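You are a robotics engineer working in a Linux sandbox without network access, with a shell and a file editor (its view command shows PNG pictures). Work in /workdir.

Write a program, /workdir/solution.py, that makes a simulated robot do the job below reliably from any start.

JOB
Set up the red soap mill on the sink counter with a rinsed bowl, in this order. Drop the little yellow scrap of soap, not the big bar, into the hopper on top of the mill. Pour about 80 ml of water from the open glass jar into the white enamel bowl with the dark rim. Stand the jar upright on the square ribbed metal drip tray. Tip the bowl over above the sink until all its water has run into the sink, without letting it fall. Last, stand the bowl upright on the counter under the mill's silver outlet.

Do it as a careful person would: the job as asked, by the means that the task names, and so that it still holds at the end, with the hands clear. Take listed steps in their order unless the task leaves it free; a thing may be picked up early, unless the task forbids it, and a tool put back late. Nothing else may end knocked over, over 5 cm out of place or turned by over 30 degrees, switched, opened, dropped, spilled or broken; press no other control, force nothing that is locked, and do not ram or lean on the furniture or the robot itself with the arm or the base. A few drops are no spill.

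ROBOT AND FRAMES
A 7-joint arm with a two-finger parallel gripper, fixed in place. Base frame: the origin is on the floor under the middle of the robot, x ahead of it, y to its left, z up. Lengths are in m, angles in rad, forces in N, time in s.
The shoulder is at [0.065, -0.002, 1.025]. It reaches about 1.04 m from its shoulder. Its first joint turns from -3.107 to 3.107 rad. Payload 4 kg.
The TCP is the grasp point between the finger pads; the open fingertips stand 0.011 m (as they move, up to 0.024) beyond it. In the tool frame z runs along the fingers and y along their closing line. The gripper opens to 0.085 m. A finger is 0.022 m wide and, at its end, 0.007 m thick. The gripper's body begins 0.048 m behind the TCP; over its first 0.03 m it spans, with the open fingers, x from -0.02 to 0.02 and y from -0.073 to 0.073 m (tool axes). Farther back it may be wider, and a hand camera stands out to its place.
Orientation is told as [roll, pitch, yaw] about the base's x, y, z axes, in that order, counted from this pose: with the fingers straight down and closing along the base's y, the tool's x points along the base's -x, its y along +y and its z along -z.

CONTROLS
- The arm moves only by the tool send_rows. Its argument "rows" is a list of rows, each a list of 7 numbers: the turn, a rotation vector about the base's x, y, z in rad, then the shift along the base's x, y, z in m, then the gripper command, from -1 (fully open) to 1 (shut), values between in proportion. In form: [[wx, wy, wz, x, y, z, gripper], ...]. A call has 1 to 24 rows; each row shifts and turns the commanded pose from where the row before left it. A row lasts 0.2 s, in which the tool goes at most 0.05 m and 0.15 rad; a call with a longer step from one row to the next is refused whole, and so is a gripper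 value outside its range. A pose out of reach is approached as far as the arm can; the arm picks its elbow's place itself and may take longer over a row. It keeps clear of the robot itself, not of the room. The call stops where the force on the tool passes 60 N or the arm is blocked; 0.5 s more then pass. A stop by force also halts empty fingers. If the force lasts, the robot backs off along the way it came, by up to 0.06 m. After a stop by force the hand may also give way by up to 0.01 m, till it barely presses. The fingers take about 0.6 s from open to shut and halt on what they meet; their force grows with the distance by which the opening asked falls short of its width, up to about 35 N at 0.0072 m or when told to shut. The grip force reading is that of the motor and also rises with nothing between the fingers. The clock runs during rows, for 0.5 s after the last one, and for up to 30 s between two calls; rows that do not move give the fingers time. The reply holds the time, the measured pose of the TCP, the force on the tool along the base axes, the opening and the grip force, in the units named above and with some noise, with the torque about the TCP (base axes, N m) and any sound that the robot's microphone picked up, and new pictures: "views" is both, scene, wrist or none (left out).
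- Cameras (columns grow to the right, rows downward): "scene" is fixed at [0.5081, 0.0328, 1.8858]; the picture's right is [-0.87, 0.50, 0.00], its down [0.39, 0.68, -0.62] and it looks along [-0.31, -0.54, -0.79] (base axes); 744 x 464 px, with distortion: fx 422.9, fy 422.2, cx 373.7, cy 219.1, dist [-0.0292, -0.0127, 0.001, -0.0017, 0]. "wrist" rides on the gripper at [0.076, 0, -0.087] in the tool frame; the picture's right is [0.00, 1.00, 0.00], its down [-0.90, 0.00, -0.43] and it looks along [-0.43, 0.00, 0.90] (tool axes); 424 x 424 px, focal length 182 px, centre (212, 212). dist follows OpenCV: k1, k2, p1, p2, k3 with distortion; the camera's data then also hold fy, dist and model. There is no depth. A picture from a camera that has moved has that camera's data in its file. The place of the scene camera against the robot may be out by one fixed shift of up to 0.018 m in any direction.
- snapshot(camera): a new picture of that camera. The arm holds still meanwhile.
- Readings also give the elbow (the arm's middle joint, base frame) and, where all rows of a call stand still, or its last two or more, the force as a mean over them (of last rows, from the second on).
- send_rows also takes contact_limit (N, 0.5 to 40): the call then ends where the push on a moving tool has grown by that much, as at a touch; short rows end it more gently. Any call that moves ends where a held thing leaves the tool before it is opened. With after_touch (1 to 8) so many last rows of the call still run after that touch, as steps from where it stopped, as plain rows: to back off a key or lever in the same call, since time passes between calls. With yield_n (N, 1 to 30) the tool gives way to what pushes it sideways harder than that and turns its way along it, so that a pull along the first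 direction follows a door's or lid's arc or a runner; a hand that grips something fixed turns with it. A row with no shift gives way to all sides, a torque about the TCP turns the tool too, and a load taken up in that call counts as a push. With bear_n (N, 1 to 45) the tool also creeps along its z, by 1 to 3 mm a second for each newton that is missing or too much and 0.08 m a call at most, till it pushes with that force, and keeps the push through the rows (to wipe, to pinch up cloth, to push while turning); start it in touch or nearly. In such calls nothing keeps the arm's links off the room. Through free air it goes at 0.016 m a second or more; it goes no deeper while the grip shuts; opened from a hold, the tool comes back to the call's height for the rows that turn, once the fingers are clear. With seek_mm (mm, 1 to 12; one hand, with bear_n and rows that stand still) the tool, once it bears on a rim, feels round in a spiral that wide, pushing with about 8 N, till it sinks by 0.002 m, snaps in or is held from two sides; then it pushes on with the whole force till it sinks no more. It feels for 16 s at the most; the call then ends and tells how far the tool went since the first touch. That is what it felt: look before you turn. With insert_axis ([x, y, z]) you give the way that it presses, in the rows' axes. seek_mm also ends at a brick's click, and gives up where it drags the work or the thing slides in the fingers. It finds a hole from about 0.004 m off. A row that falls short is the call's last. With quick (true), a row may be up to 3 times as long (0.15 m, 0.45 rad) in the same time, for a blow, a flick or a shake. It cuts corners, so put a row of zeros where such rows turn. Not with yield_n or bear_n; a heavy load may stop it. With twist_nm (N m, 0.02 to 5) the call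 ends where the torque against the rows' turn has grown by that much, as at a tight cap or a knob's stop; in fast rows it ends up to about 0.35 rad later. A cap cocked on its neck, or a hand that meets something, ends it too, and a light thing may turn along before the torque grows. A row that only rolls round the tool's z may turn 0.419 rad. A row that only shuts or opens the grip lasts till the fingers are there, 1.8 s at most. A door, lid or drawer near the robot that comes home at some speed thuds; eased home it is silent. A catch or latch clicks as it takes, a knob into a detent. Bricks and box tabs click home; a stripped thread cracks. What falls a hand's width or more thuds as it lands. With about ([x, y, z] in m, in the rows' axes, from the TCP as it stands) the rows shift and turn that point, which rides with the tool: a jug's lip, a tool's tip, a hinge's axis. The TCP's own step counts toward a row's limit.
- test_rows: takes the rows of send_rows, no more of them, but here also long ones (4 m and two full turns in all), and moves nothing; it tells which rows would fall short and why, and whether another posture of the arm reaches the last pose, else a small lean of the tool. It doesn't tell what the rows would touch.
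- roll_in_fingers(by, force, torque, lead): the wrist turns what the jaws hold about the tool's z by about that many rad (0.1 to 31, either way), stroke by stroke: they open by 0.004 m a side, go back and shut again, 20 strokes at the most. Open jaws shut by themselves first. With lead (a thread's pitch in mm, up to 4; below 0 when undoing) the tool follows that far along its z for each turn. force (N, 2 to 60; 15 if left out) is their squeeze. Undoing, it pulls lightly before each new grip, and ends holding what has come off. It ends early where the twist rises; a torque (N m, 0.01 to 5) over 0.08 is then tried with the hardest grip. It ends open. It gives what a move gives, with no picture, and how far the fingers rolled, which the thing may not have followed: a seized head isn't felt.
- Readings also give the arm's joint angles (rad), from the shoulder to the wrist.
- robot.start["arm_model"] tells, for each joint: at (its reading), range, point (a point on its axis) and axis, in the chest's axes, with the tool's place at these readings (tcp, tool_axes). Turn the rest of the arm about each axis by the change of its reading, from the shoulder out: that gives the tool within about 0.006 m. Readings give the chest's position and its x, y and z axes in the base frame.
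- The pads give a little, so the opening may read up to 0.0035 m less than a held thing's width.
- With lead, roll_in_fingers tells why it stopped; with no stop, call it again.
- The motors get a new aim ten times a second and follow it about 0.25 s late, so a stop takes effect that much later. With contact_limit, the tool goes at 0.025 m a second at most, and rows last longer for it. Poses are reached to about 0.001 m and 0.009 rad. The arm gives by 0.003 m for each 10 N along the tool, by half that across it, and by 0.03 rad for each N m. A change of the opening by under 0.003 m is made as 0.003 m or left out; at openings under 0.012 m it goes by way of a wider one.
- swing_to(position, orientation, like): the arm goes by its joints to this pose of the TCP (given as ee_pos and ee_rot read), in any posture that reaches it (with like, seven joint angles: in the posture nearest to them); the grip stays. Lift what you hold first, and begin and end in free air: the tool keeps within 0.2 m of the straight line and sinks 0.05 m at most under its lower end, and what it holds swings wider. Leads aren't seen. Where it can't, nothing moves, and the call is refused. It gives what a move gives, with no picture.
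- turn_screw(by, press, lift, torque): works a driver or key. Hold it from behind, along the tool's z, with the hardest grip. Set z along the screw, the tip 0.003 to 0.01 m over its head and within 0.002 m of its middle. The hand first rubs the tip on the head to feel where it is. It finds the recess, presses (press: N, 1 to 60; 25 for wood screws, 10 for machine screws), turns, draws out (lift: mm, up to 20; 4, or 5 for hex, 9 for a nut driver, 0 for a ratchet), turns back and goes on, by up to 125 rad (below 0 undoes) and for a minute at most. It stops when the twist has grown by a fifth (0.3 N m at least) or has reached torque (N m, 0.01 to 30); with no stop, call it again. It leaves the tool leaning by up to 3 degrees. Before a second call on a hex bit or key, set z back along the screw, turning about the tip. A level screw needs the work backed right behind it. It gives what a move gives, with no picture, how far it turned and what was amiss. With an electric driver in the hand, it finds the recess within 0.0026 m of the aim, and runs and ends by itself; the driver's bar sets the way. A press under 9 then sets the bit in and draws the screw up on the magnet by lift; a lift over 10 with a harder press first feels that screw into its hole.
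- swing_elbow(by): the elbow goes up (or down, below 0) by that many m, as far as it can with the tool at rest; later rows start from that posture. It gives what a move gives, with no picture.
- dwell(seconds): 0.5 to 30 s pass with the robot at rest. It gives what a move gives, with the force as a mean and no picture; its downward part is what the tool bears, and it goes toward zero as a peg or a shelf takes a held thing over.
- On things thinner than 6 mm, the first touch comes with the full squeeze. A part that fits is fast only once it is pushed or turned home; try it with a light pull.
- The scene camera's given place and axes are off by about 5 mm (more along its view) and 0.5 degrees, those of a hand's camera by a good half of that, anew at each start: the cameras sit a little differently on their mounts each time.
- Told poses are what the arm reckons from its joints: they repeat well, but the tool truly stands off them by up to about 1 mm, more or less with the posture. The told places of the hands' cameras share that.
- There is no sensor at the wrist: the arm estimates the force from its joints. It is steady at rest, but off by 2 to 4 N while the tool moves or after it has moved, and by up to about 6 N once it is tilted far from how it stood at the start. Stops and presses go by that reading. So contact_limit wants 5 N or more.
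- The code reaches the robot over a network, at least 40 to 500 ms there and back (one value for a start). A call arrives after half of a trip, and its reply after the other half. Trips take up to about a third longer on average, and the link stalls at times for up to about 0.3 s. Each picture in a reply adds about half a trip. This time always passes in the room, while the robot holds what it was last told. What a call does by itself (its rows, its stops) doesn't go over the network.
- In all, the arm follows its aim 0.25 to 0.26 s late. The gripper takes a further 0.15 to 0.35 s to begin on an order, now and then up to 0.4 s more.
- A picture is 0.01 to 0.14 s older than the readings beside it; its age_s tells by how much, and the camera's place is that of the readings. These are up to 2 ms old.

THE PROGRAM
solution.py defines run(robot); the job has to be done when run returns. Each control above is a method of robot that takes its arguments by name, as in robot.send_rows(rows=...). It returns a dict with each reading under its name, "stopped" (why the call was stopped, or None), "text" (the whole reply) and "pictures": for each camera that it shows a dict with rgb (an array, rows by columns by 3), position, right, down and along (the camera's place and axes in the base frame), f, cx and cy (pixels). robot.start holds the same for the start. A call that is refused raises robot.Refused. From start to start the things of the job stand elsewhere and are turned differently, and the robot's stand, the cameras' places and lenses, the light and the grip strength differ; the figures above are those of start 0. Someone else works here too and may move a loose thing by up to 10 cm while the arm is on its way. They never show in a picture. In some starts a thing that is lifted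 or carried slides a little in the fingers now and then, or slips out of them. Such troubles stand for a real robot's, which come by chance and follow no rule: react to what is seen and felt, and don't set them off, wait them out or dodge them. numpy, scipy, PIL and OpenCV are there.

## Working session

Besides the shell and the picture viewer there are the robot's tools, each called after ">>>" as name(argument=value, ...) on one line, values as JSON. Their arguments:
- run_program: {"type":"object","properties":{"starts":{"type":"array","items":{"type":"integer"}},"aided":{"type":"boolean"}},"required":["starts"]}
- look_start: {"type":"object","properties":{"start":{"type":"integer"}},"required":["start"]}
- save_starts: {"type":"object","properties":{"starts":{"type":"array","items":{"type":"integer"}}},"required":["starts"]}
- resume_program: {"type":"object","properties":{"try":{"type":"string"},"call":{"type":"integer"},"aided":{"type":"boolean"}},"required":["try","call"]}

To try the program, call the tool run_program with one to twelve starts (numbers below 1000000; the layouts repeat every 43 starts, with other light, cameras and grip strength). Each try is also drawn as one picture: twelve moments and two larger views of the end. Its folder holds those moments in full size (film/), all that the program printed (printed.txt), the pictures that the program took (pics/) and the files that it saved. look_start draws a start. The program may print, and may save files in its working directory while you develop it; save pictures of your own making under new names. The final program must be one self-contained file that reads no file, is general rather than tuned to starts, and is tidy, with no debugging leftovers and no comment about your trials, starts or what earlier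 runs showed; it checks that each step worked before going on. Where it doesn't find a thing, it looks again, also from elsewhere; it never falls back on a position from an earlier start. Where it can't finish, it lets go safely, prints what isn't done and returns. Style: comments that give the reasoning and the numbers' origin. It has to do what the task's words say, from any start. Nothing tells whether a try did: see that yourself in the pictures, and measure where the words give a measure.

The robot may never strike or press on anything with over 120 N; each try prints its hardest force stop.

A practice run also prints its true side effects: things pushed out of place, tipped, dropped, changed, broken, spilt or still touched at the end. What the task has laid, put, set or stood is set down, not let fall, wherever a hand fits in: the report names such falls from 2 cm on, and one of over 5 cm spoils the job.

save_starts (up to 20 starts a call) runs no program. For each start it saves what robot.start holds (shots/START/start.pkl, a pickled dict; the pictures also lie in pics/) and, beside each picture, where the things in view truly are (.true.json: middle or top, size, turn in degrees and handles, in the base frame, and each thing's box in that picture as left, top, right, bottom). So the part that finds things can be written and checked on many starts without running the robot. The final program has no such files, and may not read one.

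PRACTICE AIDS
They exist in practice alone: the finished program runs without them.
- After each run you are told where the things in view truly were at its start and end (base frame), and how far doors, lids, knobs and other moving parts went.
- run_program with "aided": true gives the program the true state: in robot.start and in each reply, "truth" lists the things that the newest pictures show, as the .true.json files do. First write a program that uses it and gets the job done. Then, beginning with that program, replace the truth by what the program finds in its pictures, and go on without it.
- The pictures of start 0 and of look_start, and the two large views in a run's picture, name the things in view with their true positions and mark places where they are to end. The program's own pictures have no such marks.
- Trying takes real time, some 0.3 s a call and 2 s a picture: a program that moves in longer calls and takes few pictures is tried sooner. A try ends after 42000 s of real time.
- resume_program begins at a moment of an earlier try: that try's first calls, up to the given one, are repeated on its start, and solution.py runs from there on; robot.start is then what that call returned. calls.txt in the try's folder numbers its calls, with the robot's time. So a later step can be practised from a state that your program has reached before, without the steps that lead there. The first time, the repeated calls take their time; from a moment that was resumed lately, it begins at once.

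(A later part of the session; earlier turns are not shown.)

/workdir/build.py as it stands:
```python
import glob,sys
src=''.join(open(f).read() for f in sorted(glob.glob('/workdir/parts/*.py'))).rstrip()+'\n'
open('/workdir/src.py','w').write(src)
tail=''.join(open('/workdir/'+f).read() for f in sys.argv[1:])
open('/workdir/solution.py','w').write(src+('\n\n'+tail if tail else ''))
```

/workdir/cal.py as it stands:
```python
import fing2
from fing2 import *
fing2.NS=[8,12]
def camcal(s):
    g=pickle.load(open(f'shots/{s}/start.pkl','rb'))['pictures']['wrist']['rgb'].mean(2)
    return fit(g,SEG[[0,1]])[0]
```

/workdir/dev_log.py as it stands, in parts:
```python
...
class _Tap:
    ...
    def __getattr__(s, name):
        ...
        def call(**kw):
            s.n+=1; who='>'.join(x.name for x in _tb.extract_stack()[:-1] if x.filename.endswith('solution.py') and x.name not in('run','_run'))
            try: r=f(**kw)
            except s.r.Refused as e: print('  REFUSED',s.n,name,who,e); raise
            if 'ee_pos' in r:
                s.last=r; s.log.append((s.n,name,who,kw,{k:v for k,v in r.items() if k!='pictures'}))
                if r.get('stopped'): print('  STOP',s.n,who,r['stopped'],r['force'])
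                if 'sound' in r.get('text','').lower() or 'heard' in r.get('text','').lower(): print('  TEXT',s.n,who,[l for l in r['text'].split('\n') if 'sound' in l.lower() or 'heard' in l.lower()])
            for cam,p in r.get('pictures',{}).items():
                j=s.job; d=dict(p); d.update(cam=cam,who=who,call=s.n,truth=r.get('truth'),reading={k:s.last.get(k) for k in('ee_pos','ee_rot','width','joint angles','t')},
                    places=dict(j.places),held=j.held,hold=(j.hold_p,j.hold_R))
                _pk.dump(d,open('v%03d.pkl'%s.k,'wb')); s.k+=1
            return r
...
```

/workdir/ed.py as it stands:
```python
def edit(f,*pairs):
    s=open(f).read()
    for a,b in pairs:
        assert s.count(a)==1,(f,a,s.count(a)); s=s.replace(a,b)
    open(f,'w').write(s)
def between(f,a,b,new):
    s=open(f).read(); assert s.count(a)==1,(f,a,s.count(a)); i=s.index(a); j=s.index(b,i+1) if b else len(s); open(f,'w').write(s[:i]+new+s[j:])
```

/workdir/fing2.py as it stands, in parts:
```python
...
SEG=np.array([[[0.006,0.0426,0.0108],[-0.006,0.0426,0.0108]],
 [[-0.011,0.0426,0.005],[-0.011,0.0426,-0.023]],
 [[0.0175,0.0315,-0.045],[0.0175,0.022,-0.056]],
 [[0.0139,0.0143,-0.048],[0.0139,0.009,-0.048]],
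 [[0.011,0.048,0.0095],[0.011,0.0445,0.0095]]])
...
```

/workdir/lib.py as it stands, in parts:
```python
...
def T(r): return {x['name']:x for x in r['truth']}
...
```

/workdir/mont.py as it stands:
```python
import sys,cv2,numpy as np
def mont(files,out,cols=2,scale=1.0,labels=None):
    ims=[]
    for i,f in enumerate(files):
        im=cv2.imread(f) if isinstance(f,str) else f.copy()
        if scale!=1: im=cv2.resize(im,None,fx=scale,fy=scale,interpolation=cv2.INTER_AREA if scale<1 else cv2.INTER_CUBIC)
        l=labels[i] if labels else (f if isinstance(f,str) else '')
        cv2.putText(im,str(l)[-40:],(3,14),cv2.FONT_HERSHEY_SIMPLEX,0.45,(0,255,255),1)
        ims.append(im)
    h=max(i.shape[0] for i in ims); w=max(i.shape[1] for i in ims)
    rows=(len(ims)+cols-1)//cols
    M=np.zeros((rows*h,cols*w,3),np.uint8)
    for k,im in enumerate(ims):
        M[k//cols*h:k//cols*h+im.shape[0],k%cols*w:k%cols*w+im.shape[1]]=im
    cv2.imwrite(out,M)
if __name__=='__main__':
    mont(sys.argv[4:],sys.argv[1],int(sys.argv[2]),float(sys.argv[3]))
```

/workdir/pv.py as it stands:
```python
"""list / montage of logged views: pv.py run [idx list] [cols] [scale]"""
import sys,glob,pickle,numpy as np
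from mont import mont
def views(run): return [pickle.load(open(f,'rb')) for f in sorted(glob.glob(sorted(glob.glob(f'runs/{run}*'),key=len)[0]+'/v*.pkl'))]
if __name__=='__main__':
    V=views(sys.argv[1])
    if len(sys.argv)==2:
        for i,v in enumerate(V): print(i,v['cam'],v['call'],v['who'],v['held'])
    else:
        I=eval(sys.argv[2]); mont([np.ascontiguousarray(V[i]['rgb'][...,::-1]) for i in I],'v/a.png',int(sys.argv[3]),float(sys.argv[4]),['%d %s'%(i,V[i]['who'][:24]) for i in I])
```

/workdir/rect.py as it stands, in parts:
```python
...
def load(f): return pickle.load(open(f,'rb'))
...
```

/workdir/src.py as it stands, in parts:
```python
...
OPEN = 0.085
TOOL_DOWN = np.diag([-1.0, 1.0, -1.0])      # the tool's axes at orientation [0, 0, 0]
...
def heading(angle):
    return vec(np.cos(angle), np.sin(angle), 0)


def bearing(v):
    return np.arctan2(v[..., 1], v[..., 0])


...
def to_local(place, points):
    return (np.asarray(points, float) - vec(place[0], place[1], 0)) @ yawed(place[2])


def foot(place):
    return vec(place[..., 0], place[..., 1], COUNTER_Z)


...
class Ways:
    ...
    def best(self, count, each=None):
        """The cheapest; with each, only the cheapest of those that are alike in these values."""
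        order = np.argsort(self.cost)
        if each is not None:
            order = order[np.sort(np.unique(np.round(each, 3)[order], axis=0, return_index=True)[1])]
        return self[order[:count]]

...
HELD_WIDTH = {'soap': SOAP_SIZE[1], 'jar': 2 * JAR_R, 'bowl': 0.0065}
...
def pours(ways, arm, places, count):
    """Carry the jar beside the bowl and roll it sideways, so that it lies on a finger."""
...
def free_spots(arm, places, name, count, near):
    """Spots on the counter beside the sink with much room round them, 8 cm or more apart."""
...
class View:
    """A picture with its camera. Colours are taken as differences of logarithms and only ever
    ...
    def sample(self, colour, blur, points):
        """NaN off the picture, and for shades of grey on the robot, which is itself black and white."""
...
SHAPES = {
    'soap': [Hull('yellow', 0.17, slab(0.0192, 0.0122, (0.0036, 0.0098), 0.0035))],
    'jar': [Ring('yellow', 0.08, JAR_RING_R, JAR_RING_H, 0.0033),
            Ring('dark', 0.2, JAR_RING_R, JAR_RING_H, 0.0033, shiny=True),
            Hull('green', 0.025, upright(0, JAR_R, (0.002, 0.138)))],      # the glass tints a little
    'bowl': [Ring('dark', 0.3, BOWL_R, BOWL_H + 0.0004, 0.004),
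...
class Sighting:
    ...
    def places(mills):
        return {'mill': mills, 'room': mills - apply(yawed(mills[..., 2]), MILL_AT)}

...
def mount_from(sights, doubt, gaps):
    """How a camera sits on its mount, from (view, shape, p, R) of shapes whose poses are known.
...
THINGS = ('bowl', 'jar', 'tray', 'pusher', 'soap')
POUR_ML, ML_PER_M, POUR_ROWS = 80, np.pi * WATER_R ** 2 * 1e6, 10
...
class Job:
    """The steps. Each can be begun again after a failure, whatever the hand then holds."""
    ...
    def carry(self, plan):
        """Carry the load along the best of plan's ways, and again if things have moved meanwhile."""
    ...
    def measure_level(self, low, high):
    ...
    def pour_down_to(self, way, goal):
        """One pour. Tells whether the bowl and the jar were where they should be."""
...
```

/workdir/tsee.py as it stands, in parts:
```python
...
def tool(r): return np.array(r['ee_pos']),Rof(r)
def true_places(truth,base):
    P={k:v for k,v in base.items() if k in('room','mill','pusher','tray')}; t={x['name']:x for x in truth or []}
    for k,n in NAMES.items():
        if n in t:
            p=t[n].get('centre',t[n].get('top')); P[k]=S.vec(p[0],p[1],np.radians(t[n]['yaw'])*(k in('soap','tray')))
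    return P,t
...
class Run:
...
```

>>> run_program(starts=[8,7,17], aided=true)

```text
start 8: the program ran to its end; ended at 263 s after 133 calls; force stops 0; side effects: none; picture: runs/012_start8/film.png
truly, at the start (base frame, m): soap end middle [0.028, -0.588, 0.916], turned -177.0 degrees; soap mill hopper top [0.057, -0.693, 1.086], turned -135.0 degrees; glass jar middle [0.204, -0.38, 0.996], turned 175.0 degrees; enamel bowl middle [0.327, -0.477, 0.94], turned 89.0 degrees; drip tray top [0.415, -0.712, 0.911], turned 135.0 degrees; sink bowl middle [0.683, -0.302, 0.752], turned -135.0 degrees; mill catch spot top [0.119, -0.631, 0.91], turned 135.0 degrees
truly, at the end (base frame, m): glass jar middle [0.414, -0.716, 1.0], turned -171.0 degrees; enamel bowl middle [0.118, -0.63, 0.94], turned 48.0 degrees; drip tray top [0.415, -0.712, 0.911], turned 135.0 degrees; sink bowl middle [0.683, -0.302, 0.752], turned -135.0 degrees; mill catch spot top [0.119, -0.631, 0.91], turned 135.0 degrees; soap mill pusher middle [0.177, -0.771, 0.951], turned -135.0 degrees; ribbed drip tray middle [0.415, -0.712, 0.916], turned 135.0 degrees; iron water filter tap middle [0.417, -0.757, 1.229], turned to 0.0 degrees (shut 0.0, open 90.0); conditioner dispenser plunger middle [0.265, -0.916, 1.178], slid to -0.0 (shut 0.0, open 0.022); dosing cup middle [-0.052, -0.924, 0.948], turned -135.0 degrees
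truly, parts that move: tap spout turns from 0 (shut) to 60 (open) degrees: 0 at the start, 0 to 0 on the way, 0 at the end; iron water filter tap turns from 0 (shut) to 90 (open) degrees: 0 at the start, 0 to 0 on the way, 0 at the end; conditioner dispenser plunger slides from 0 (shut) to 22 (open) mm: -0 at the start, -0 to -0 on the way, -0 at the end; soap mill crank turns from 0 (shut) to 360 (open) degrees: -0 at the start, -0 to -0 on the way, -0 at the end; detergent dispenser plunger slides from 0 (shut) to 22 (open) mm: -0 at the start, -0 to -0 on the way, -0 at the end; top wash counter drawer slides from 0 (shut) to 475 (open) mm: 0 at the start, 0 to 0 on the way, 0 at the end; second wash counter drawer slides from 0 (shut) to 475 (open) mm: 0 at the start, 0 to 0 on the way, 0 at the end; tap lever turns from 0 (shut) to 40 (open) degrees: -0 at the start, -0 to -0 on the way, -0 at the end
  change at call 8 [('bowl', 'new'), ('jar', 'new')]
  level 64.3 call 60
  goal 29.3 tilt 90.2
  level 32.8 call 70
  goal 29.3 tilt 90.2
  level 28.8 call 80
Poured about 81 ml.
  slid bowl call 109 [ 2.1  0.3 -1.3] [-0.5 -2.7 -0. ]
  STOP 129 stand_bowl>set_down>glide>send stopped in row 9: the force on the tool changed by as much as was asked; the commanded pose now lies on the row's line, as far along as the tool got [-0.4, -1.0, 1.4]
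All steps are done.
calls 133 pictures 53 t 262.6 cpu 51

start 7: the program ran to its end; ended at 240 s after 118 calls; force stops 0; side effects: none; picture: runs/012_start7/film.png
truly, at the start (base frame, m): soap end middle [0.811, -0.138, 0.916], turned -75.0 degrees; soap mill hopper top [0.764, -0.014, 1.086], turned -45.0 degrees; glass jar middle [0.62, 0.043, 0.996], turned 168.0 degrees; enamel bowl middle [0.539, 0.144, 0.94], turned -145.0 degrees; drip tray top [0.804, 0.271, 0.911], turned -135.0 degrees; sink bowl middle [0.372, 0.613, 0.752], turned -45.0 degrees; mill catch spot top [0.701, 0.048, 0.91], turned -135.0 degrees; soap mill crank middle [0.776, -0.026, 1.045], turned to -0.0 degrees (shut 0.0, open 360.0); soap mill pusher middle [0.841, 0.106, 0.951], turned -45.0 degrees; ribbed drip tray middle [0.804, 0.271, 0.916], turned -135.0 degrees; iron water filter tap middle [0.828, 0.346, 1.229], turned to 0.0 degrees (shut 0.0, open 90.0)
truly, at the end (base frame, m): soap mill hopper top [0.764, -0.014, 1.086], turned -45.0 degrees; glass jar middle [0.805, 0.272, 1.0], turned 138.0 degrees; enamel bowl middle [0.701, 0.047, 0.94], turned -150.0 degrees; drip tray top [0.804, 0.271, 0.911], turned -135.0 degrees; sink bowl middle [0.372, 0.613, 0.752], turned -45.0 degrees; mill catch spot top [0.701, 0.048, 0.91], turned -135.0 degrees; soap mill crank middle [0.776, -0.026, 1.045], turned to 0.0 degrees (shut 0.0, open 360.0); soap mill pusher middle [0.841, 0.106, 0.951], turned -45.0 degrees; ribbed drip tray middle [0.804, 0.271, 0.916], turned -135.0 degrees; top wash counter drawer middle [0.838, 0.048, 0.787], slid to 0.0 (shut 0.0, open 0.475); iron water filter tap middle [0.828, 0.346, 1.229], turned to 0.0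 degrees (shut 0.0, open 90.0); conditioner dispenser plunger middle [0.986, 0.194, 1.178], slid to -0.0 (shut 0.0, open 0.022); laundry soap bar middle [0.832, 0.483, 0.927], turned -45.0 degrees; second wash counter drawer middle [0.838, 0.048, 0.641], slid to 0.0 (shut 0.0, open 0.475)
truly, parts that move: soap mill crank turns from 0 (shut) to 360 (open) degrees: -0 at the start, -0 to -0 on the way, 0 at the end; iron water filter tap turns from 0 (shut) to 90 (open) degrees: 0 at the start, 0 to 0 on the way, 0 at the end; conditioner dispenser plunger slides from 0 (shut) to 22 (open) mm: -0 at the start, -0 to -0 on the way, -0 at the end; top wash counter drawer slides from 0 (shut) to 475 (open) mm: 0 at the start, 0 to 0 on the way, 0 at the end; detergent dispenser plunger slides from 0 (shut) to 22 (open) mm: -0 at the start, -0 to -0 on the way, -0 at the end; second wash counter drawer slides from 0 (shut) to 475 (open) mm: 0 at the start, 0 to 0 on the way, 0 at the end; tap lever turns from 0 (shut) to 40 (open) degrees: -0 at the start, -0 to -0 on the way, -0 at the end; tap spout turns from 0 (shut) to 60 (open) degrees: 0 at the start, 0 to 0 on the way, 0 at the end
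  change at call 6 [('bowl', 'new')]
  level 67.3 call 54
  goal 32.3 tilt 89.4
  level 35.1 call 64
Poured about 74 ml.
  slid bowl call 93 [ 4.  -1.7 -2. ] [-0.5 -1.1 -0.1]
All steps are done.
calls 118 pictures 48 t 239.4 cpu 54

start 17: the program ran to its end; ended at 250 s after 131 calls; force stops 0; side effects: none; picture: runs/012_start17/film.png
truly, at the start (base frame, m): soap end middle [0.685, -0.216, 0.916], turned -141.0 degrees; soap mill hopper top [0.728, -0.12, 1.086], turned -45.0 degrees; glass jar middle [0.651, -0.04, 0.996], turned -22.0 degrees; enamel bowl middle [0.535, 0.201, 0.94], turned -31.0 degrees; drip tray top [0.742, 0.233, 0.911], turned -135.0 degrees; sink bowl middle [0.337, 0.507, 0.752], turned -45.0 degrees; soap mill crank middle [0.74, -0.132, 1.045], turned to -0.0 degrees (shut 0.0, open 360.0); iron water filter tap middle [0.793, 0.24, 1.229], turned to 0.0 degrees (shut 0.0, open 90.0); soap mill pusher middle [0.806, 0.0, 0.951], turned -45.0 degrees; ribbed drip tray middle [0.742, 0.233, 0.916], turned -135.0 degrees
truly, at the end (base frame, m): soap end middle [0.736, -0.119, 1.091], turned 131.0 degrees; soap mill hopper top [0.728, -0.12, 1.086], turned -45.0 degrees; glass jar middle [0.74, 0.235, 1.0], turned 8.0 degrees; enamel bowl middle [0.665, -0.054, 0.94], turned -36.0 degrees; sink bowl middle [0.337, 0.507, 0.752], turned -45.0 degrees; mill catch spot top [0.666, -0.058, 0.91], turned -135.0 degrees; soap mill crank middle [0.74, -0.132, 1.045], turned to -0.0 degrees (shut 0.0, open 360.0); soap mill pusher middle [0.806, 0.0, 0.951], turned -45.0 degrees; ribbed drip tray middle [0.742, 0.233, 0.916], turned -135.0 degrees; iron water filter tap middle [0.793, 0.24, 1.229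], turned to 0.0 degrees (shut 0.0, open 90.0); conditioner dispenser plunger middle [0.951, 0.088, 1.178], slid to -0.0 (shut 0.0, open 0.022); dosing cup middle [0.955, -0.233, 0.948], turned -45.0 degrees
truly, parts that move: soap mill crank turns from 0 (shut) to 360 (open) degrees: -0 at the start, -0 to -0 on the way, -0 at the end; iron water filter tap turns from 0 (shut) to 90 (open) degrees: 0 at the start, 0 to 0 on the way, 0 at the end; conditioner dispenser plunger slides from 0 (shut) to 22 (open) mm: -0 at the start, -0 to -0 on the way, -0 at the end; detergent dispenser plunger slides from 0 (shut) to 22 (open) mm: -0 at the start, -0 to -0 on the way, -0 at the end; top wash counter drawer slides from 0 (shut) to 475 (open) mm: 0 at the start, 0 to 0 on the way, 0 at the end; second wash counter drawer slides from 0 (shut) to 475 (open) mm: 0 at the start, 0 to 0 on the way, 0 at the end; tap lever turns from 0 (shut) to 40 (open) degrees: -0 at the start, -0 to -0 on the way, -0 at the end; tap spout turns from 0 (shut) to 60 (open) degrees: 0 at the start, 0 to 0 on the way, 0 at the end
  change at call 7 [('tray', 'new')]
  change at call 12 [('bowl', 'new')]
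  REFUSED 30 swing_to drop_soap>swing>swing>swing_leg it found no way there; nothing moved
  REFUSED 31 swing_to drop_soap>swing>swing>swing_leg it found no way there; nothing moved
  level 68.8 call 65
  goal 33.8 tilt 89.1
  level 35.6 call 76
Poured about 76 ml.
  slid bowl call 107 [-7.1  0.1  2.3] [-2.  -1.9 -0. ]
All steps are done.
calls 131 pictures 50 t 249.3 cpu 55
```

View /workdir/runs/012_start8/film.png

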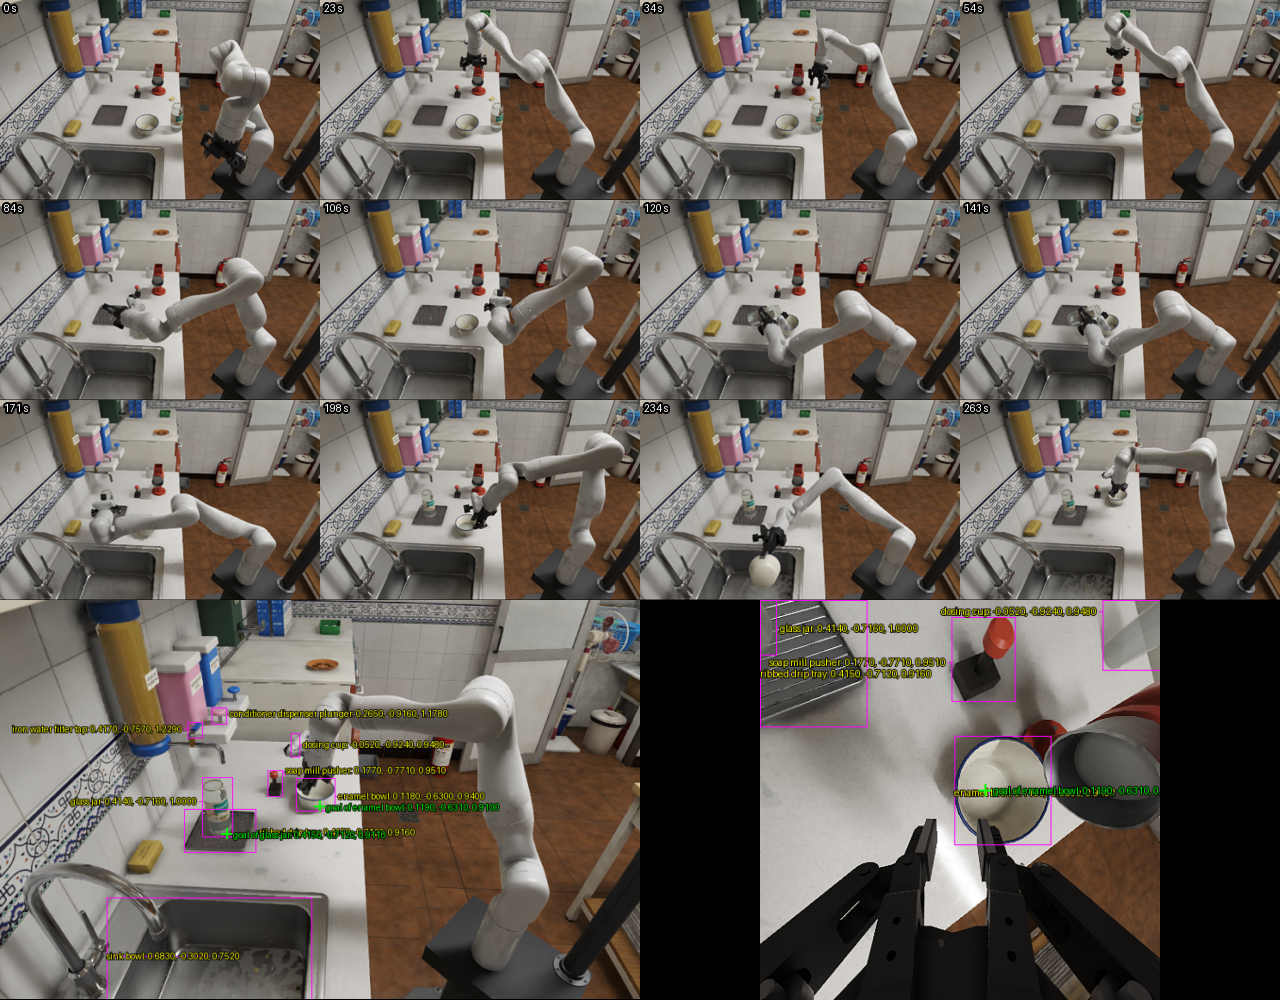

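```bash
cd /workdir
sed -n 55,85p runs/012_start8/calls.txt | cut -c1-150; python3 pv.py 012_start8 | sed -n 20,53p
```

```text
55 112.2 s send_rows
56 112.4 s snapshot
57 113.1 s snapshot
58 113.5 s snapshot
59 115.5 s dwell
60 115.7 s snapshot
61 120.1 s send_rows
62 120.4 s snapshot
63 121.1 s snapshot
64 121.4 s snapshot
65 127.3 s send_rows
66 128.4 s send_rows
67 132.7 s send_rows
68 132.9 s snapshot
69 135.1 s dwell
70 135.3 s snapshot
71 139.8 s send_rows
72 140.0 s snapshot
73 140.7 s snapshot
74 141.0 s snapshot
75 146.8 s send_rows
76 147.9 s send_rows
77 152.2 s send_rows
78 152.5 s snapshot
79 154.7 s dwell
80 154.9 s snapshot
81 156.7 s send_rows
82 158.6 s send_rows
83 160.7 s send_rows
84 160.9 s snapshot
85 161.6 s snapshot
19 wrist 56 pour>carry>_ch2>check_hold>view>snapshot jar
20 wrist 57 pour>carry>_look2>look>look>snapshot jar
21 scene 58 pour>carry>_look2>look>look>snapshot jar
22 wrist 60 pour>_measure>measure_level>view>snapshot jar
23 wrist 62 pour>pour_down_to>_ch2>check_hold>view>snapshot jar
24 wrist 63 pour>pour_down_to>_look2>look>look>snapshot jar
25 scene 64 pour>pour_down_to>_look2>look>look>snapshot jar
26 wrist 68 pour>pour_down_to>_ch2>check_hold>view>snapshot jar
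27 wrist 70 pour>pour_down_to>_measure>measure_level>view>snapshot jar
28 wrist 72 pour>pour_down_to>_ch2>check_hold>view>snapshot jar
29 wrist 73 pour>pour_down_to>_look2>look>look>snapshot jar
30 scene 74 pour>pour_down_to>_look2>look>look>snapshot jar
31 wrist 78 pour>pour_down_to>_ch2>check_hold>view>snapshot jar
32 wrist 80 pour>pour_down_to>_measure>measure_level>view>snapshot jar
33 wrist 84 stand_jar>set_down>carry>_ch2>check_hold>view>snapshot jar
34 wrist 85 stand_jar>set_down>carry>_look2>look>look>snapshot jar
35 scene 86 stand_jar>set_down>carry>_look2>look>look>snapshot jar
36 wrist 91 stand_jar>set_down>_look2>look>look>snapshot None
37 scene 92 stand_jar>set_down>_look2>look>look>snapshot None
38 wrist 98 tip_bowl>take>pick>_look2>look>look>snapshot None
39 scene 99 tip_bowl>take>pick>_look2>look>look>snapshot None
40 wrist 101 tip_bowl>take>pick>approach>_look2>look>look>snapshot None
41 wrist 103 tip_bowl>take>pick>approach>_look2>look>look>snapshot None
42 wrist 105 tip_bowl>take>pick>approach>_look2>look>look>snapshot None
43 wrist 109 tip_bowl>take>pick>_ch2>check_hold>view>snapshot bowl
44 wrist 113 tip_bowl>carry>_ch2>check_hold>view>snapshot bowl
45 wrist 114 tip_bowl>carry>_look2>look>look>snapshot bowl
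46 scene 115 tip_bowl>carry>_look2>look>look>snapshot bowl
47 wrist 121 tip_bowl>_ch2>check_hold>view>snapshot bowl
48 wrist 125 stand_bowl>set_down>carry>_ch2>check_hold>view>snapshot bowl
49 wrist 126 stand_bowl>set_down>carry>_look2>look>look>snapshot bowl
50 scene 127 stand_bowl>set_down>carry>_look2>look>look>snapshot bowl
51 wrist 132 stand_bowl>set_down>_look2>look>look>snapshot None
52 scene 133 stand_bowl>set_down>_look2>look>look>snapshot None
```

```bash
cd /workdir && cat > look.py <<'E'
"""key wrist views of runs: bowl before pick, bowl after tipping, end"""
import sys,glob,pickle,numpy as np,os
from mont import mont
ims=[];L=[]
for d in [d for p in sys.argv[1].split(',') for d in sorted(glob.glob('runs/'+p+('' if 'start' in p else '*')))]:
    V=[pickle.load(open(f,'rb')) for f in sorted(glob.glob(d+'/v*.pkl'))]
    W=[(i,v) for i,v in enumerate(V) if v['cam']=='wrist']
    for sel in ([x for x in W if x[1]['who'].startswith('tip_bowl>take>pick>')][:1],[x for x in W if x[1]['held']=='bowl' and x[1]['who'].startswith('tip_bowl')][-1:],W[-1:]):
        for i,v in sel:
            im=v['rgb'][...,::-1].astype(float); ims.append(np.uint8(np.clip(im*200/np.percentile(im,85),0,255))); L.append('%s/%d'%(d[5:],i))
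mont(ims,'v/a.png',int(sys.argv[2]),float(sys.argv[3]),L)
E
python3 look.py 012 3 1.3
```

```text
(no output)
```

View /workdir/v/a.png

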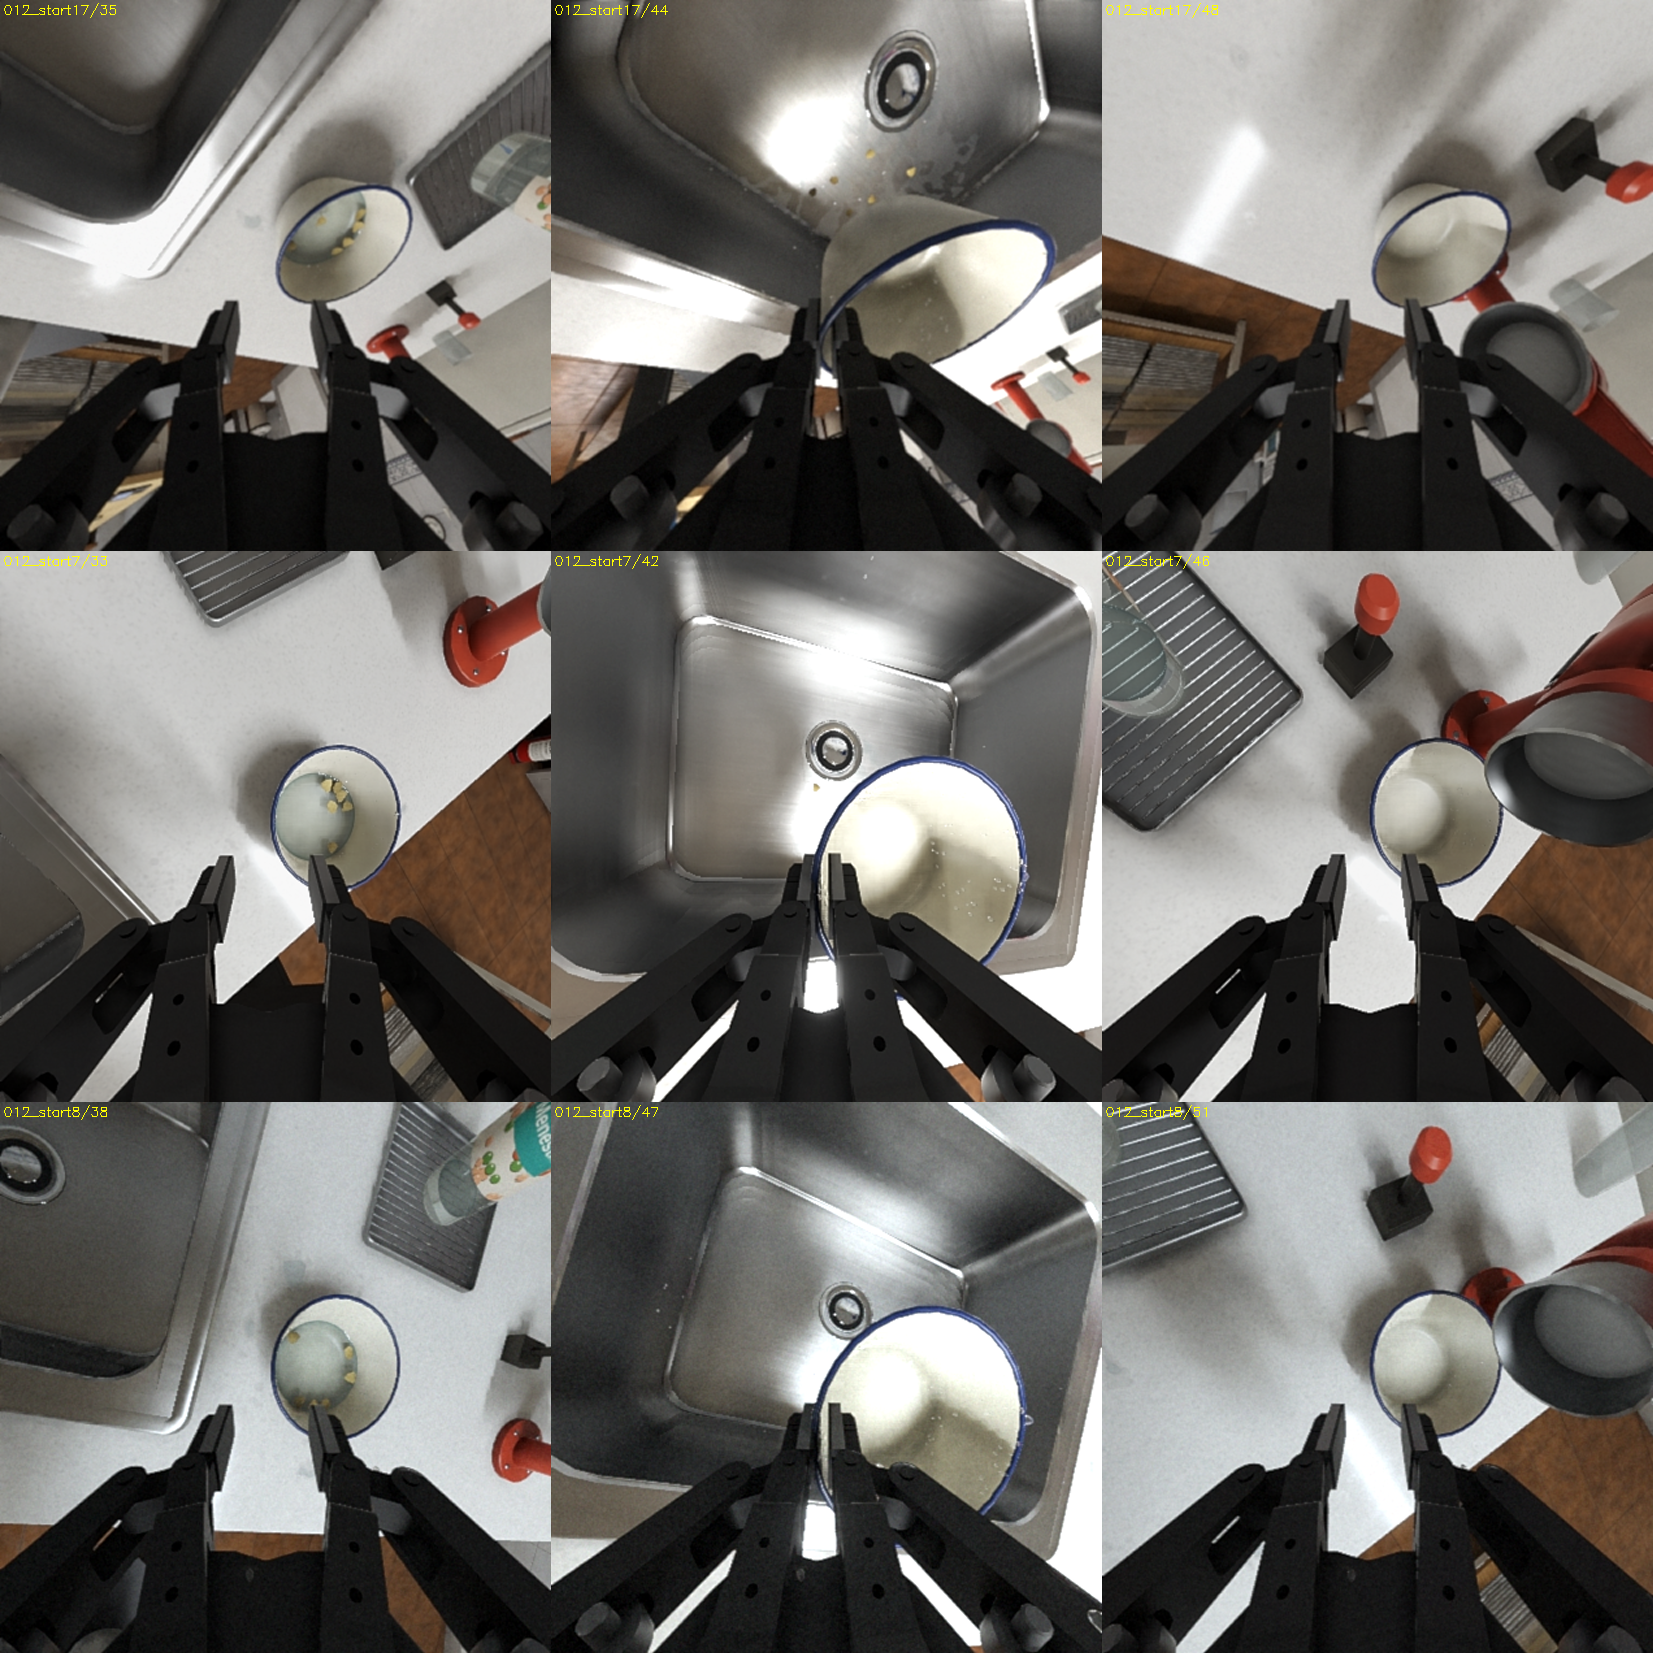

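```bash
cd /workdir && export OMP_NUM_THREADS=1 OPENBLAS_NUM_THREADS=1 && python3 - <<'E'
from ed import *
edit('dev_log.py',("places=dict(j.places),","places=dict(j.places),mounts=dict(j.eyes.mounts),errors=dict(j.eyes.errors),wanted=list(j.wanted),"))
E
cat > dev_resume.py <<'E'
# ---- development only: rebuild the job's state from a logged try, for resume_program
def resumed(robot,d,idx):
    d='/workdir/runs/'+d; st=_pk.load(open(d+'/start.pkl','rb')); v=_pk.load(open(d+'/v%03d.pkl'%idx,'rb'))
    robot.start={**st,**v['reading'],**{k:x for k,x in robot.start.items() if k!='pictures'}}
    job=Job(robot); job.places.update(v['places']); job.held=v['held']; job.hold_p,job.hold_R=v['hold']; job.least_width=0.001
    if job.held: job.motion.grip=float(np.clip(1-2*(HELD_WIDTH[job.held]-0.01)/OPEN,-1,1))
    job.wanted=v.get('wanted',['bowl','jar','tray','pusher']); job.eyes.first_looks=[0,0,0]; job.eyes.errors.update(v.get('errors',{n:0.003 for n in THINGS}))
    if 'mounts' in v: job.eyes.mounts.update(v['mounts'])
    else:
        W=[(st['pictures']['wrist'],st)]+[(x,x['reading']) for x in (_pk.load(open(d+'/v%03d.pkl'%k,'rb')) for k in (0,1))]
        job.eyes.mounts['wrist']=mount_from([(View(p,[]),SHAPES['pads'],np.array(r['ee_pos']),Rotation.from_euler('xyz',r['ee_rot']).as_matrix()@TOOL_DOWN) for p,r in W],(0.0025,0.003),(6,3,1.5))
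    return job
E
cat > dev_exp.py <<'E'
def _run(robot):
    job=resumed(robot,'012_start7',20); P=job.places
    spot=next(free_spots(job.arm,P,'jar',1,job.motion.p)); print(to_local(P['room'],foot(spot)),to_local(P['room'],foot(P['bowl'])))
    job.look=lambda *a:False
    P['real bowl']=P['bowl']; P['bowl']=spot
    def to_bowl(here):
        way=pours(here,job.arm,P,72).best(1); return way,way.route_p[0],way.route_R[0]
    way=job.carry(to_bowl); job.first_level=job.measure_level(0.045,0.092); job.pour_down_to(way,job.first_level-0.036)
    print('my ml',(job.first_level-job.level)*ML_PER_M)
E
python3 build.py dev_truth.py dev_log.py dev_resume.py dev_exp.py; python3 pv.py 012_start7 | sed -n 17,24p; sed -n 50,56p runs/012_start7/calls.txt
```

```text
16 wrist 40 pour>take>pick>approach>_look2>look>look>snapshot None
17 wrist 42 pour>take>pick>approach>_look2>look>look>snapshot None
18 wrist 46 pour>take>pick>_ch2>check_hold>view>snapshot jar
19 wrist 50 pour>carry>_ch2>check_hold>view>snapshot jar
20 wrist 51 pour>carry>_look2>look>look>snapshot jar
21 scene 52 pour>carry>_look2>look>look>snapshot jar
22 wrist 54 pour>_measure>measure_level>view>snapshot jar
23 wrist 56 pour>pour_down_to>_ch2>check_hold>view>snapshot jar
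50 99.4 s snapshot
51 100.1 s snapshot
52 100.5 s snapshot
53 102.6 s dwell
54 102.8 s snapshot
55 107.3 s send_rows
56 107.5 s snapshot
```

>>> resume_program(try="012_start7", call=53, aided=true)

```text
start 7: the program ran to its end; ended at 128 s after 13 calls; force stops 0; side effects: spilled 88 ml or g; sill jar is still touched; something was spilt; picture: runs/013_start7/film.png
truly, at the start (base frame, m): soap end middle [0.811, -0.138, 0.916], turned -75.0 degrees; soap mill hopper top [0.764, -0.014, 1.086], turned -45.0 degrees; glass jar middle [0.62, 0.043, 0.996], turned 168.0 degrees; enamel bowl middle [0.539, 0.144, 0.94], turned -145.0 degrees; drip tray top [0.804, 0.271, 0.911], turned -135.0 degrees; sink bowl middle [0.372, 0.613, 0.752], turned -45.0 degrees; mill catch spot top [0.701, 0.048, 0.91], turned -135.0 degrees; soap mill crank middle [0.776, -0.026, 1.045], turned to -0.0 degrees (shut 0.0, open 360.0); soap mill pusher middle [0.841, 0.106, 0.951], turned -45.0 degrees; ribbed drip tray middle [0.804, 0.271, 0.916], turned -135.0 degrees; iron water filter tap middle [0.828, 0.346, 1.229], turned to 0.0 degrees (shut 0.0, open 90.0)
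truly, at the end (base frame, m): soap mill hopper top [0.764, -0.014, 1.086], turned -45.0 degrees; glass jar middle [0.459, 0.333, 1.043], turned -162.0 degrees; enamel bowl middle [0.539, 0.144, 0.94], turned -145.0 degrees; sink bowl middle [0.372, 0.613, 0.752], turned -45.0 degrees; mill catch spot top [0.701, 0.048, 0.91], turned -135.0 degrees; ribbed drip tray middle [0.804, 0.271, 0.916], turned -135.0 degrees; tap spout middle [0.482, 0.723, 1.182], turned to 0.0 degrees (shut 0.0, open 60.0); iron water filter tap middle [0.828, 0.346, 1.229], turned to 0.0 degrees (shut 0.0, open 90.0); laundry soap bar middle [0.832, 0.483, 0.927], turned -45.0 degrees; tap lever middle [0.58, 0.736, 0.982], turned to -0.0 degrees (shut 0.0, open 40.0)
truly, parts that move: soap mill crank turns from 0 (shut) to 360 (open) degrees: -0 at the start, -0 to -0 on the way, 0 at the end; iron water filter tap turns from 0 (shut) to 90 (open) degrees: 0 at the start, 0 to 0 on the way, 0 at the end; conditioner dispenser plunger slides from 0 (shut) to 22 (open) mm: -0 at the start, -0 to -0 on the way, -0 at the end; top wash counter drawer slides from 0 (shut) to 475 (open) mm: 0 at the start, 0 to 0 on the way, 0 at the end; detergent dispenser plunger slides from 0 (shut) to 22 (open) mm: -0 at the start, -0 to -0 on the way, -0 at the end; second wash counter drawer slides from 0 (shut) to 475 (open) mm: 0 at the start, 0 to 0 on the way, 0 at the end; tap spout turns from 0 (shut) to 60 (open) degrees: 0 at the start, 0 to 0 on the way, 0 at the end; tap lever turns from 0 (shut) to 40 (open) degrees: -0 at the start, -0 to -0 on the way, -0 at the end
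[0.34 0.26 0.91] [0.4491 0.1042 0.91  ]
  level 63.8 call 5
  goal 27.8 tilt 90.6
  level 33.3 call 13
my ml 69.8517418562422
calls 13 pictures 5 t 128.0 cpu 2
```

```bash
cd /workdir
export OMP_NUM_THREADS=1 OPENBLAS_NUM_THREADS=1; python3 pv.py 013; cat > tmp.py <<'E'
from tsee import *
for d,I in(('012_start7',range(18,29)),('013_start7',range(5))):
    for i in I:
        v=pickle.load(open('runs/%s/v%03d.pkl'%(d,i),'rb'))
        if v['cam']!='wrist': continue
        p,R=tool(v['reading']); hp,hR=v['hold']; t=true_places(v['truth'],{})[1].get('glass jar')
        print(d,i,v['who'][-40:],'hold',hp*1000,'tilt %.2f'%np.degrees(np.arccos((R@hR)[2,2])),'true',t and t['tilt'],t and (R.T@(t['centre']-p)-hp-0.0865*hR[:,2])*1000,v.get('mounts',{}).get('wrist'))
print(Run('runs/012_start7').mount)
E
python3 tmp.py
```

```text
0 wrist 3 carry>_ch2>check_hold>view>snapshot jar
1 wrist 5 _measure>measure_level>view>snapshot jar
2 wrist 7 pour_down_to>_ch2>check_hold>view>snapshot jar
3 wrist 11 pour_down_to>_ch2>check_hold>view>snapshot jar
4 wrist 13 pour_down_to>_measure>measure_level>view>snapshot jar
012_start7 18 >take>pick>_ch2>check_hold>view>snapshot hold [-81.5922  -0.      32.9654] tilt 0.12 true 1 [-0.4551 -0.4222 -0.3283] None
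012_start7 19 pour>carry>_ch2>check_hold>view>snapshot hold [-82.6923   0.3129  31.7269] tilt 0.05 true 1 [ 0.2058 -0.6294  0.8911] None
012_start7 20 pour>carry>_look2>look>look>snapshot hold [-82.9437   0.3195  31.4359] tilt 0.23 true 1 [ 0.5656 -0.6347  1.4494] None
012_start7 22 our>_measure>measure_level>view>snapshot hold [-82.9437   0.3195  31.4359] tilt 0.23 true 1 [ 0.6584 -0.6346  1.4121] None
012_start7 23 ur_down_to>_ch2>check_hold>view>snapshot hold [-82.9437   0.3195  31.4359] tilt 65.88 true 66 [0.959  0.0592 1.4164] None
012_start7 24 r>pour_down_to>_look2>look>look>snapshot hold [-82.0987  -0.0076  31.9109] tilt 65.88 true 66 [0.1018 0.3977 0.9115] None
012_start7 26 ur_down_to>_ch2>check_hold>view>snapshot hold [-82.0987  -0.0076  31.9109] tilt 0.26 true 1 [0.5456 0.5126 0.6136] None
012_start7 27 _to>_measure>measure_level>view>snapshot hold [-82.5438   0.1044  31.6897] tilt 0.34 true 1 [0.6118 0.4977 0.9615] None
012_start7 28 down>carry>_ch2>check_hold>view>snapshot hold [-82.5438   0.1044  31.6897] tilt 0.15 true 0 [0.941  0.804  1.2572] None
013_start7 0 carry>_ch2>check_hold>view>snapshot hold [-82.9437   0.3195  31.4359] tilt 0.24 true 0 [ 0.769  -0.1327  1.1692] [ 0.0016 -0.0002  0.0036  0.0003  0.0005  0.0005]
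013_start7 1 _measure>measure_level>view>snapshot hold [-82.5959   0.2283  30.7413] tilt 0.28 true 0 [0.4196 0.0579 2.1218] [ 0.0016 -0.0002  0.0036  0.0003  0.0005  0.0005]
013_start7 2 ur_down_to>_ch2>check_hold>view>snapshot hold [-82.5959   0.2283  30.7413] tilt 65.99 true 66 [ 0.8225 -0.3535  1.7299] [ 0.0016 -0.0002  0.0036  0.0003  0.0005  0.0005]
013_start7 3 ur_down_to>_ch2>check_hold>view>snapshot hold [-82.2794   0.0789  31.4387] tilt 0.25 true 0 [0.2265 0.6182 0.9191] [ 0.0016 -0.0002  0.0036  0.0003  0.0005  0.0005]
013_start7 4 _to>_measure>measure_level>view>snapshot hold [-82.7223   0.2248  30.7125] tilt 0.21 true 0 [0.4024 0.5635 0.9891] [ 0.0016 -0.0002  0.0036  0.0003  0.0005  0.0005]
[ 0. -0.  0.  0.  0.  0.]
```

```bash
cd /workdir && export OMP_NUM_THREADS=1 OPENBLAS_NUM_THREADS=1; cat > tmp.py <<'E'
from tsee import *
from cal import fit,SEG
d='runs/012_start7'; st=pickle.load(open(d+'/start.pkl','rb')); V=[pickle.load(open(d+'/v%03d.pkl'%i,'rb')) for i in range(28)]
W=[(st['pictures']['wrist'],st)]+[(v,v['reading']) for v in V[:4] if v['cam']=='wrist']
print([r['width'] for _,r in W])
for I in ([0],[1],[2],[0,1],[0,1,2],[0,1,2,3]):
    print(I,1000*S.mount_from([(S.View(W[i][0],[]),S.SHAPES['pads'],*tool(W[i][1])) for i in I],(0.0025,0.003),(6,3,1.5)))
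U=[pickle.load(open('runs/013_start7/v%03d.pkl'%i,'rb')) for i in range(5)]
mont([np.ascontiguousarray(v['rgb'][70:350,120:304,::-1]) for v in (V[22],U[1],V[27],U[4])],'v/a.png',4,2.6,['012 before','013 before','012 after','013 after'])
E
python3 tmp.py
```

```text
[0.0853, 0.0853, 0.0853, 0.0601]
[0] [ 1.9368 -0.6816  3.2994  0.2976  0.4848  0.0818]
[1] [-0.3551 -0.9055 -2.4158  0.1716 -0.5692 -0.7713]
[2] [1.6678 0.8379 3.2244 0.0499 0.5617 0.4703]
[0, 1] [ 1.404  -1.4758  4.1888  0.7333  0.6244  1.0123]
[0, 1, 2] [ 1.5885 -0.2356  3.6449  0.2709  0.5323  0.5188]
[0, 1, 2, 3] [ 1.564  -0.8038  4.3256  0.3756  0.7896  0.8166]
```

View /workdir/v/a.png

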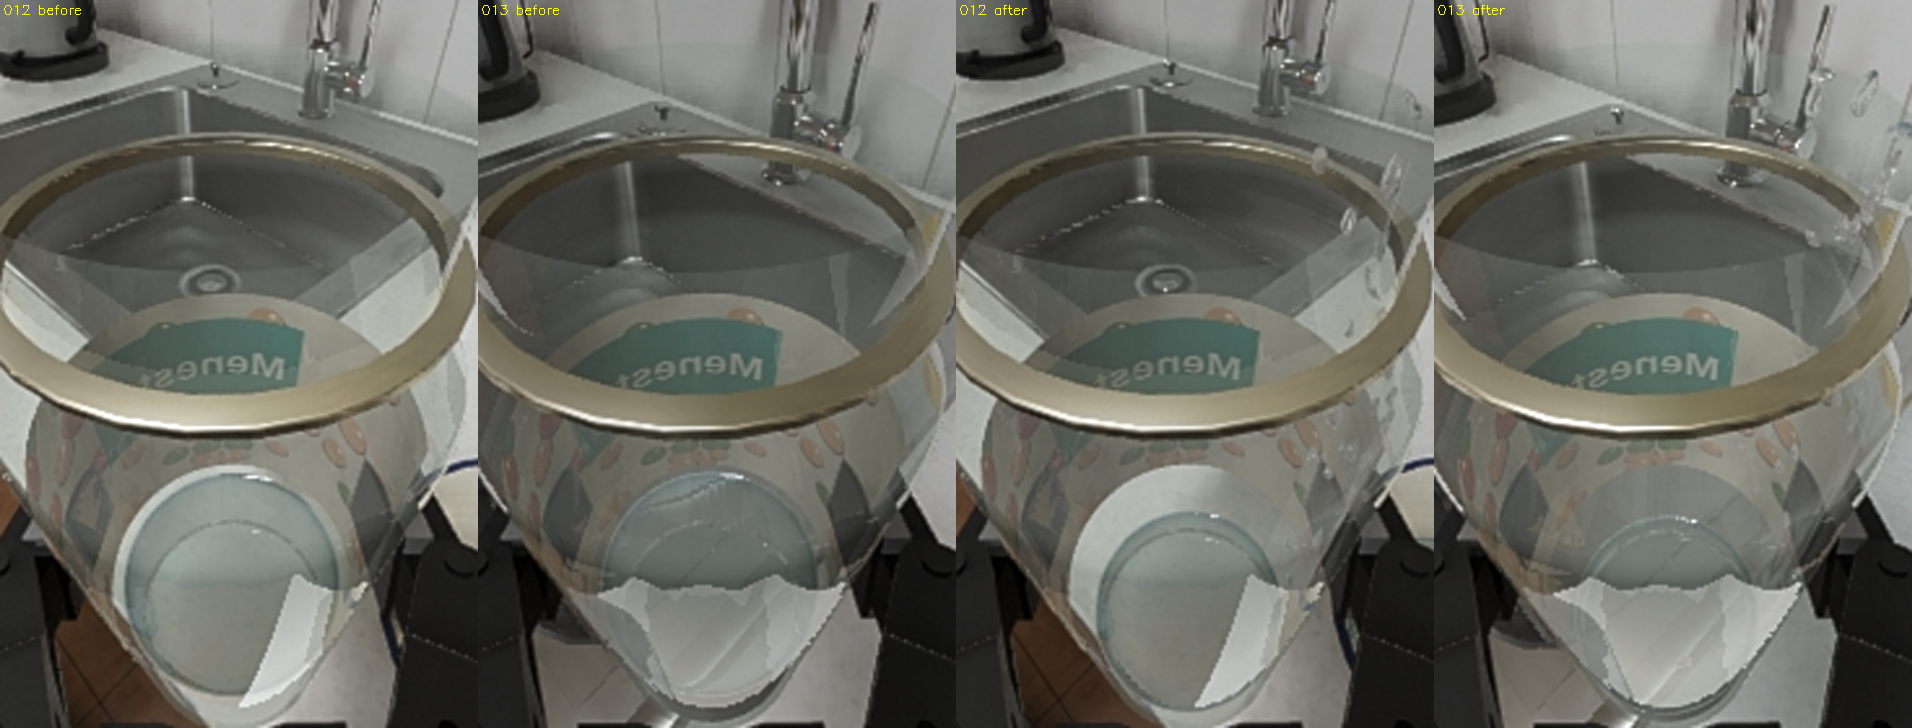

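```bash
cd /workdir && export OMP_NUM_THREADS=1 OPENBLAS_NUM_THREADS=1; cat > twat3.py <<'E'
from tsee import *
import sys
def cases():
    O=pickle.load(open('wat.pkl','rb')); C=[]
    for o in O:
        pitch=np.degrees(np.arctan2(o[0]['hold0'][0][2],-o[0]['hold0'][0][0]))
        if pitch<24:
            for k,x in enumerate(o): C.append((x['d'][5:]+'/%d'%x['i'],k,x['pic'],x['mount'],x['reading'],o[0]['hold']))
    for d in sorted(glob.glob('runs/01[2-9]*')+glob.glob('runs/0[2-9]*')):
        V=[pickle.load(open(f,'rb')) for f in sorted(glob.glob(d+'/v*.pkl'))]; k=0
        for i,v in enumerate(V):
            if 'measure_level' in v['who']:
                if 'mounts' in v: m=v['mounts']['wrist']
                else:
                    st=pickle.load(open(d+'/start.pkl','rb')); m=S.mount_from([(S.View(p,[]),S.SHAPES['pads'],*tool(r)) for p,r in [(st['pictures']['wrist'],st)]+[(x,x['reading']) for x in V[:2]]],(0.0025,0.003),(6,3,1.5))
                C.append((d[5:]+'/%d'%i,k,{k:v[k] for k in('rgb','position','right','down','along','f','cx','cy')},m,v['reading'],v['hold'])); k+=1
    pickle.dump(C,open('watc.pkl','wb')); return C
def profile(c,colour='blue',blur=0.5,span=0.7):
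    w=S.View(c[2],[],c[3]); p,R=tool(c[4]); P,A=p+R@c[5][0],R@c[5][1]; hs=np.arange(0.02,0.09,0.00025)
    return hs,np.median(w.sample(colour,blur,P+hs[:,None,None]*A[:,2]+0.027*S.heading(S.bearing(P-w.position)+np.linspace(-span,span,29))),1)
if __name__=='__main__':
    C=cases(); ims=[];L=[]
    for c in C:
        if c[1]>0 and not c[0].startswith(('011_start11','013')): continue
        im=np.full((240,380,3),255,np.uint8)
        for h in range(20,91,10): cv2.line(im,(int((h-20)*5.4),0),(int((h-20)*5.4),240),(220,220,220))
        for col,k,cc in(('blue',700,(255,0,0)),('dark',150,(0,0,0)),('green',700,(0,160,0))):
            hs,b=profile(c,col); b=b-b[80]; cv2.polylines(im,[np.int32(np.c_[(hs-0.02)*5400,80-k*b])],False,cc)
        im[:18]=0; ims.append(im); L.append(c[0])
    mont(ims,'v/a.png',5,1,L)
E
python3 twat3.py
```

```text
(no output)
```

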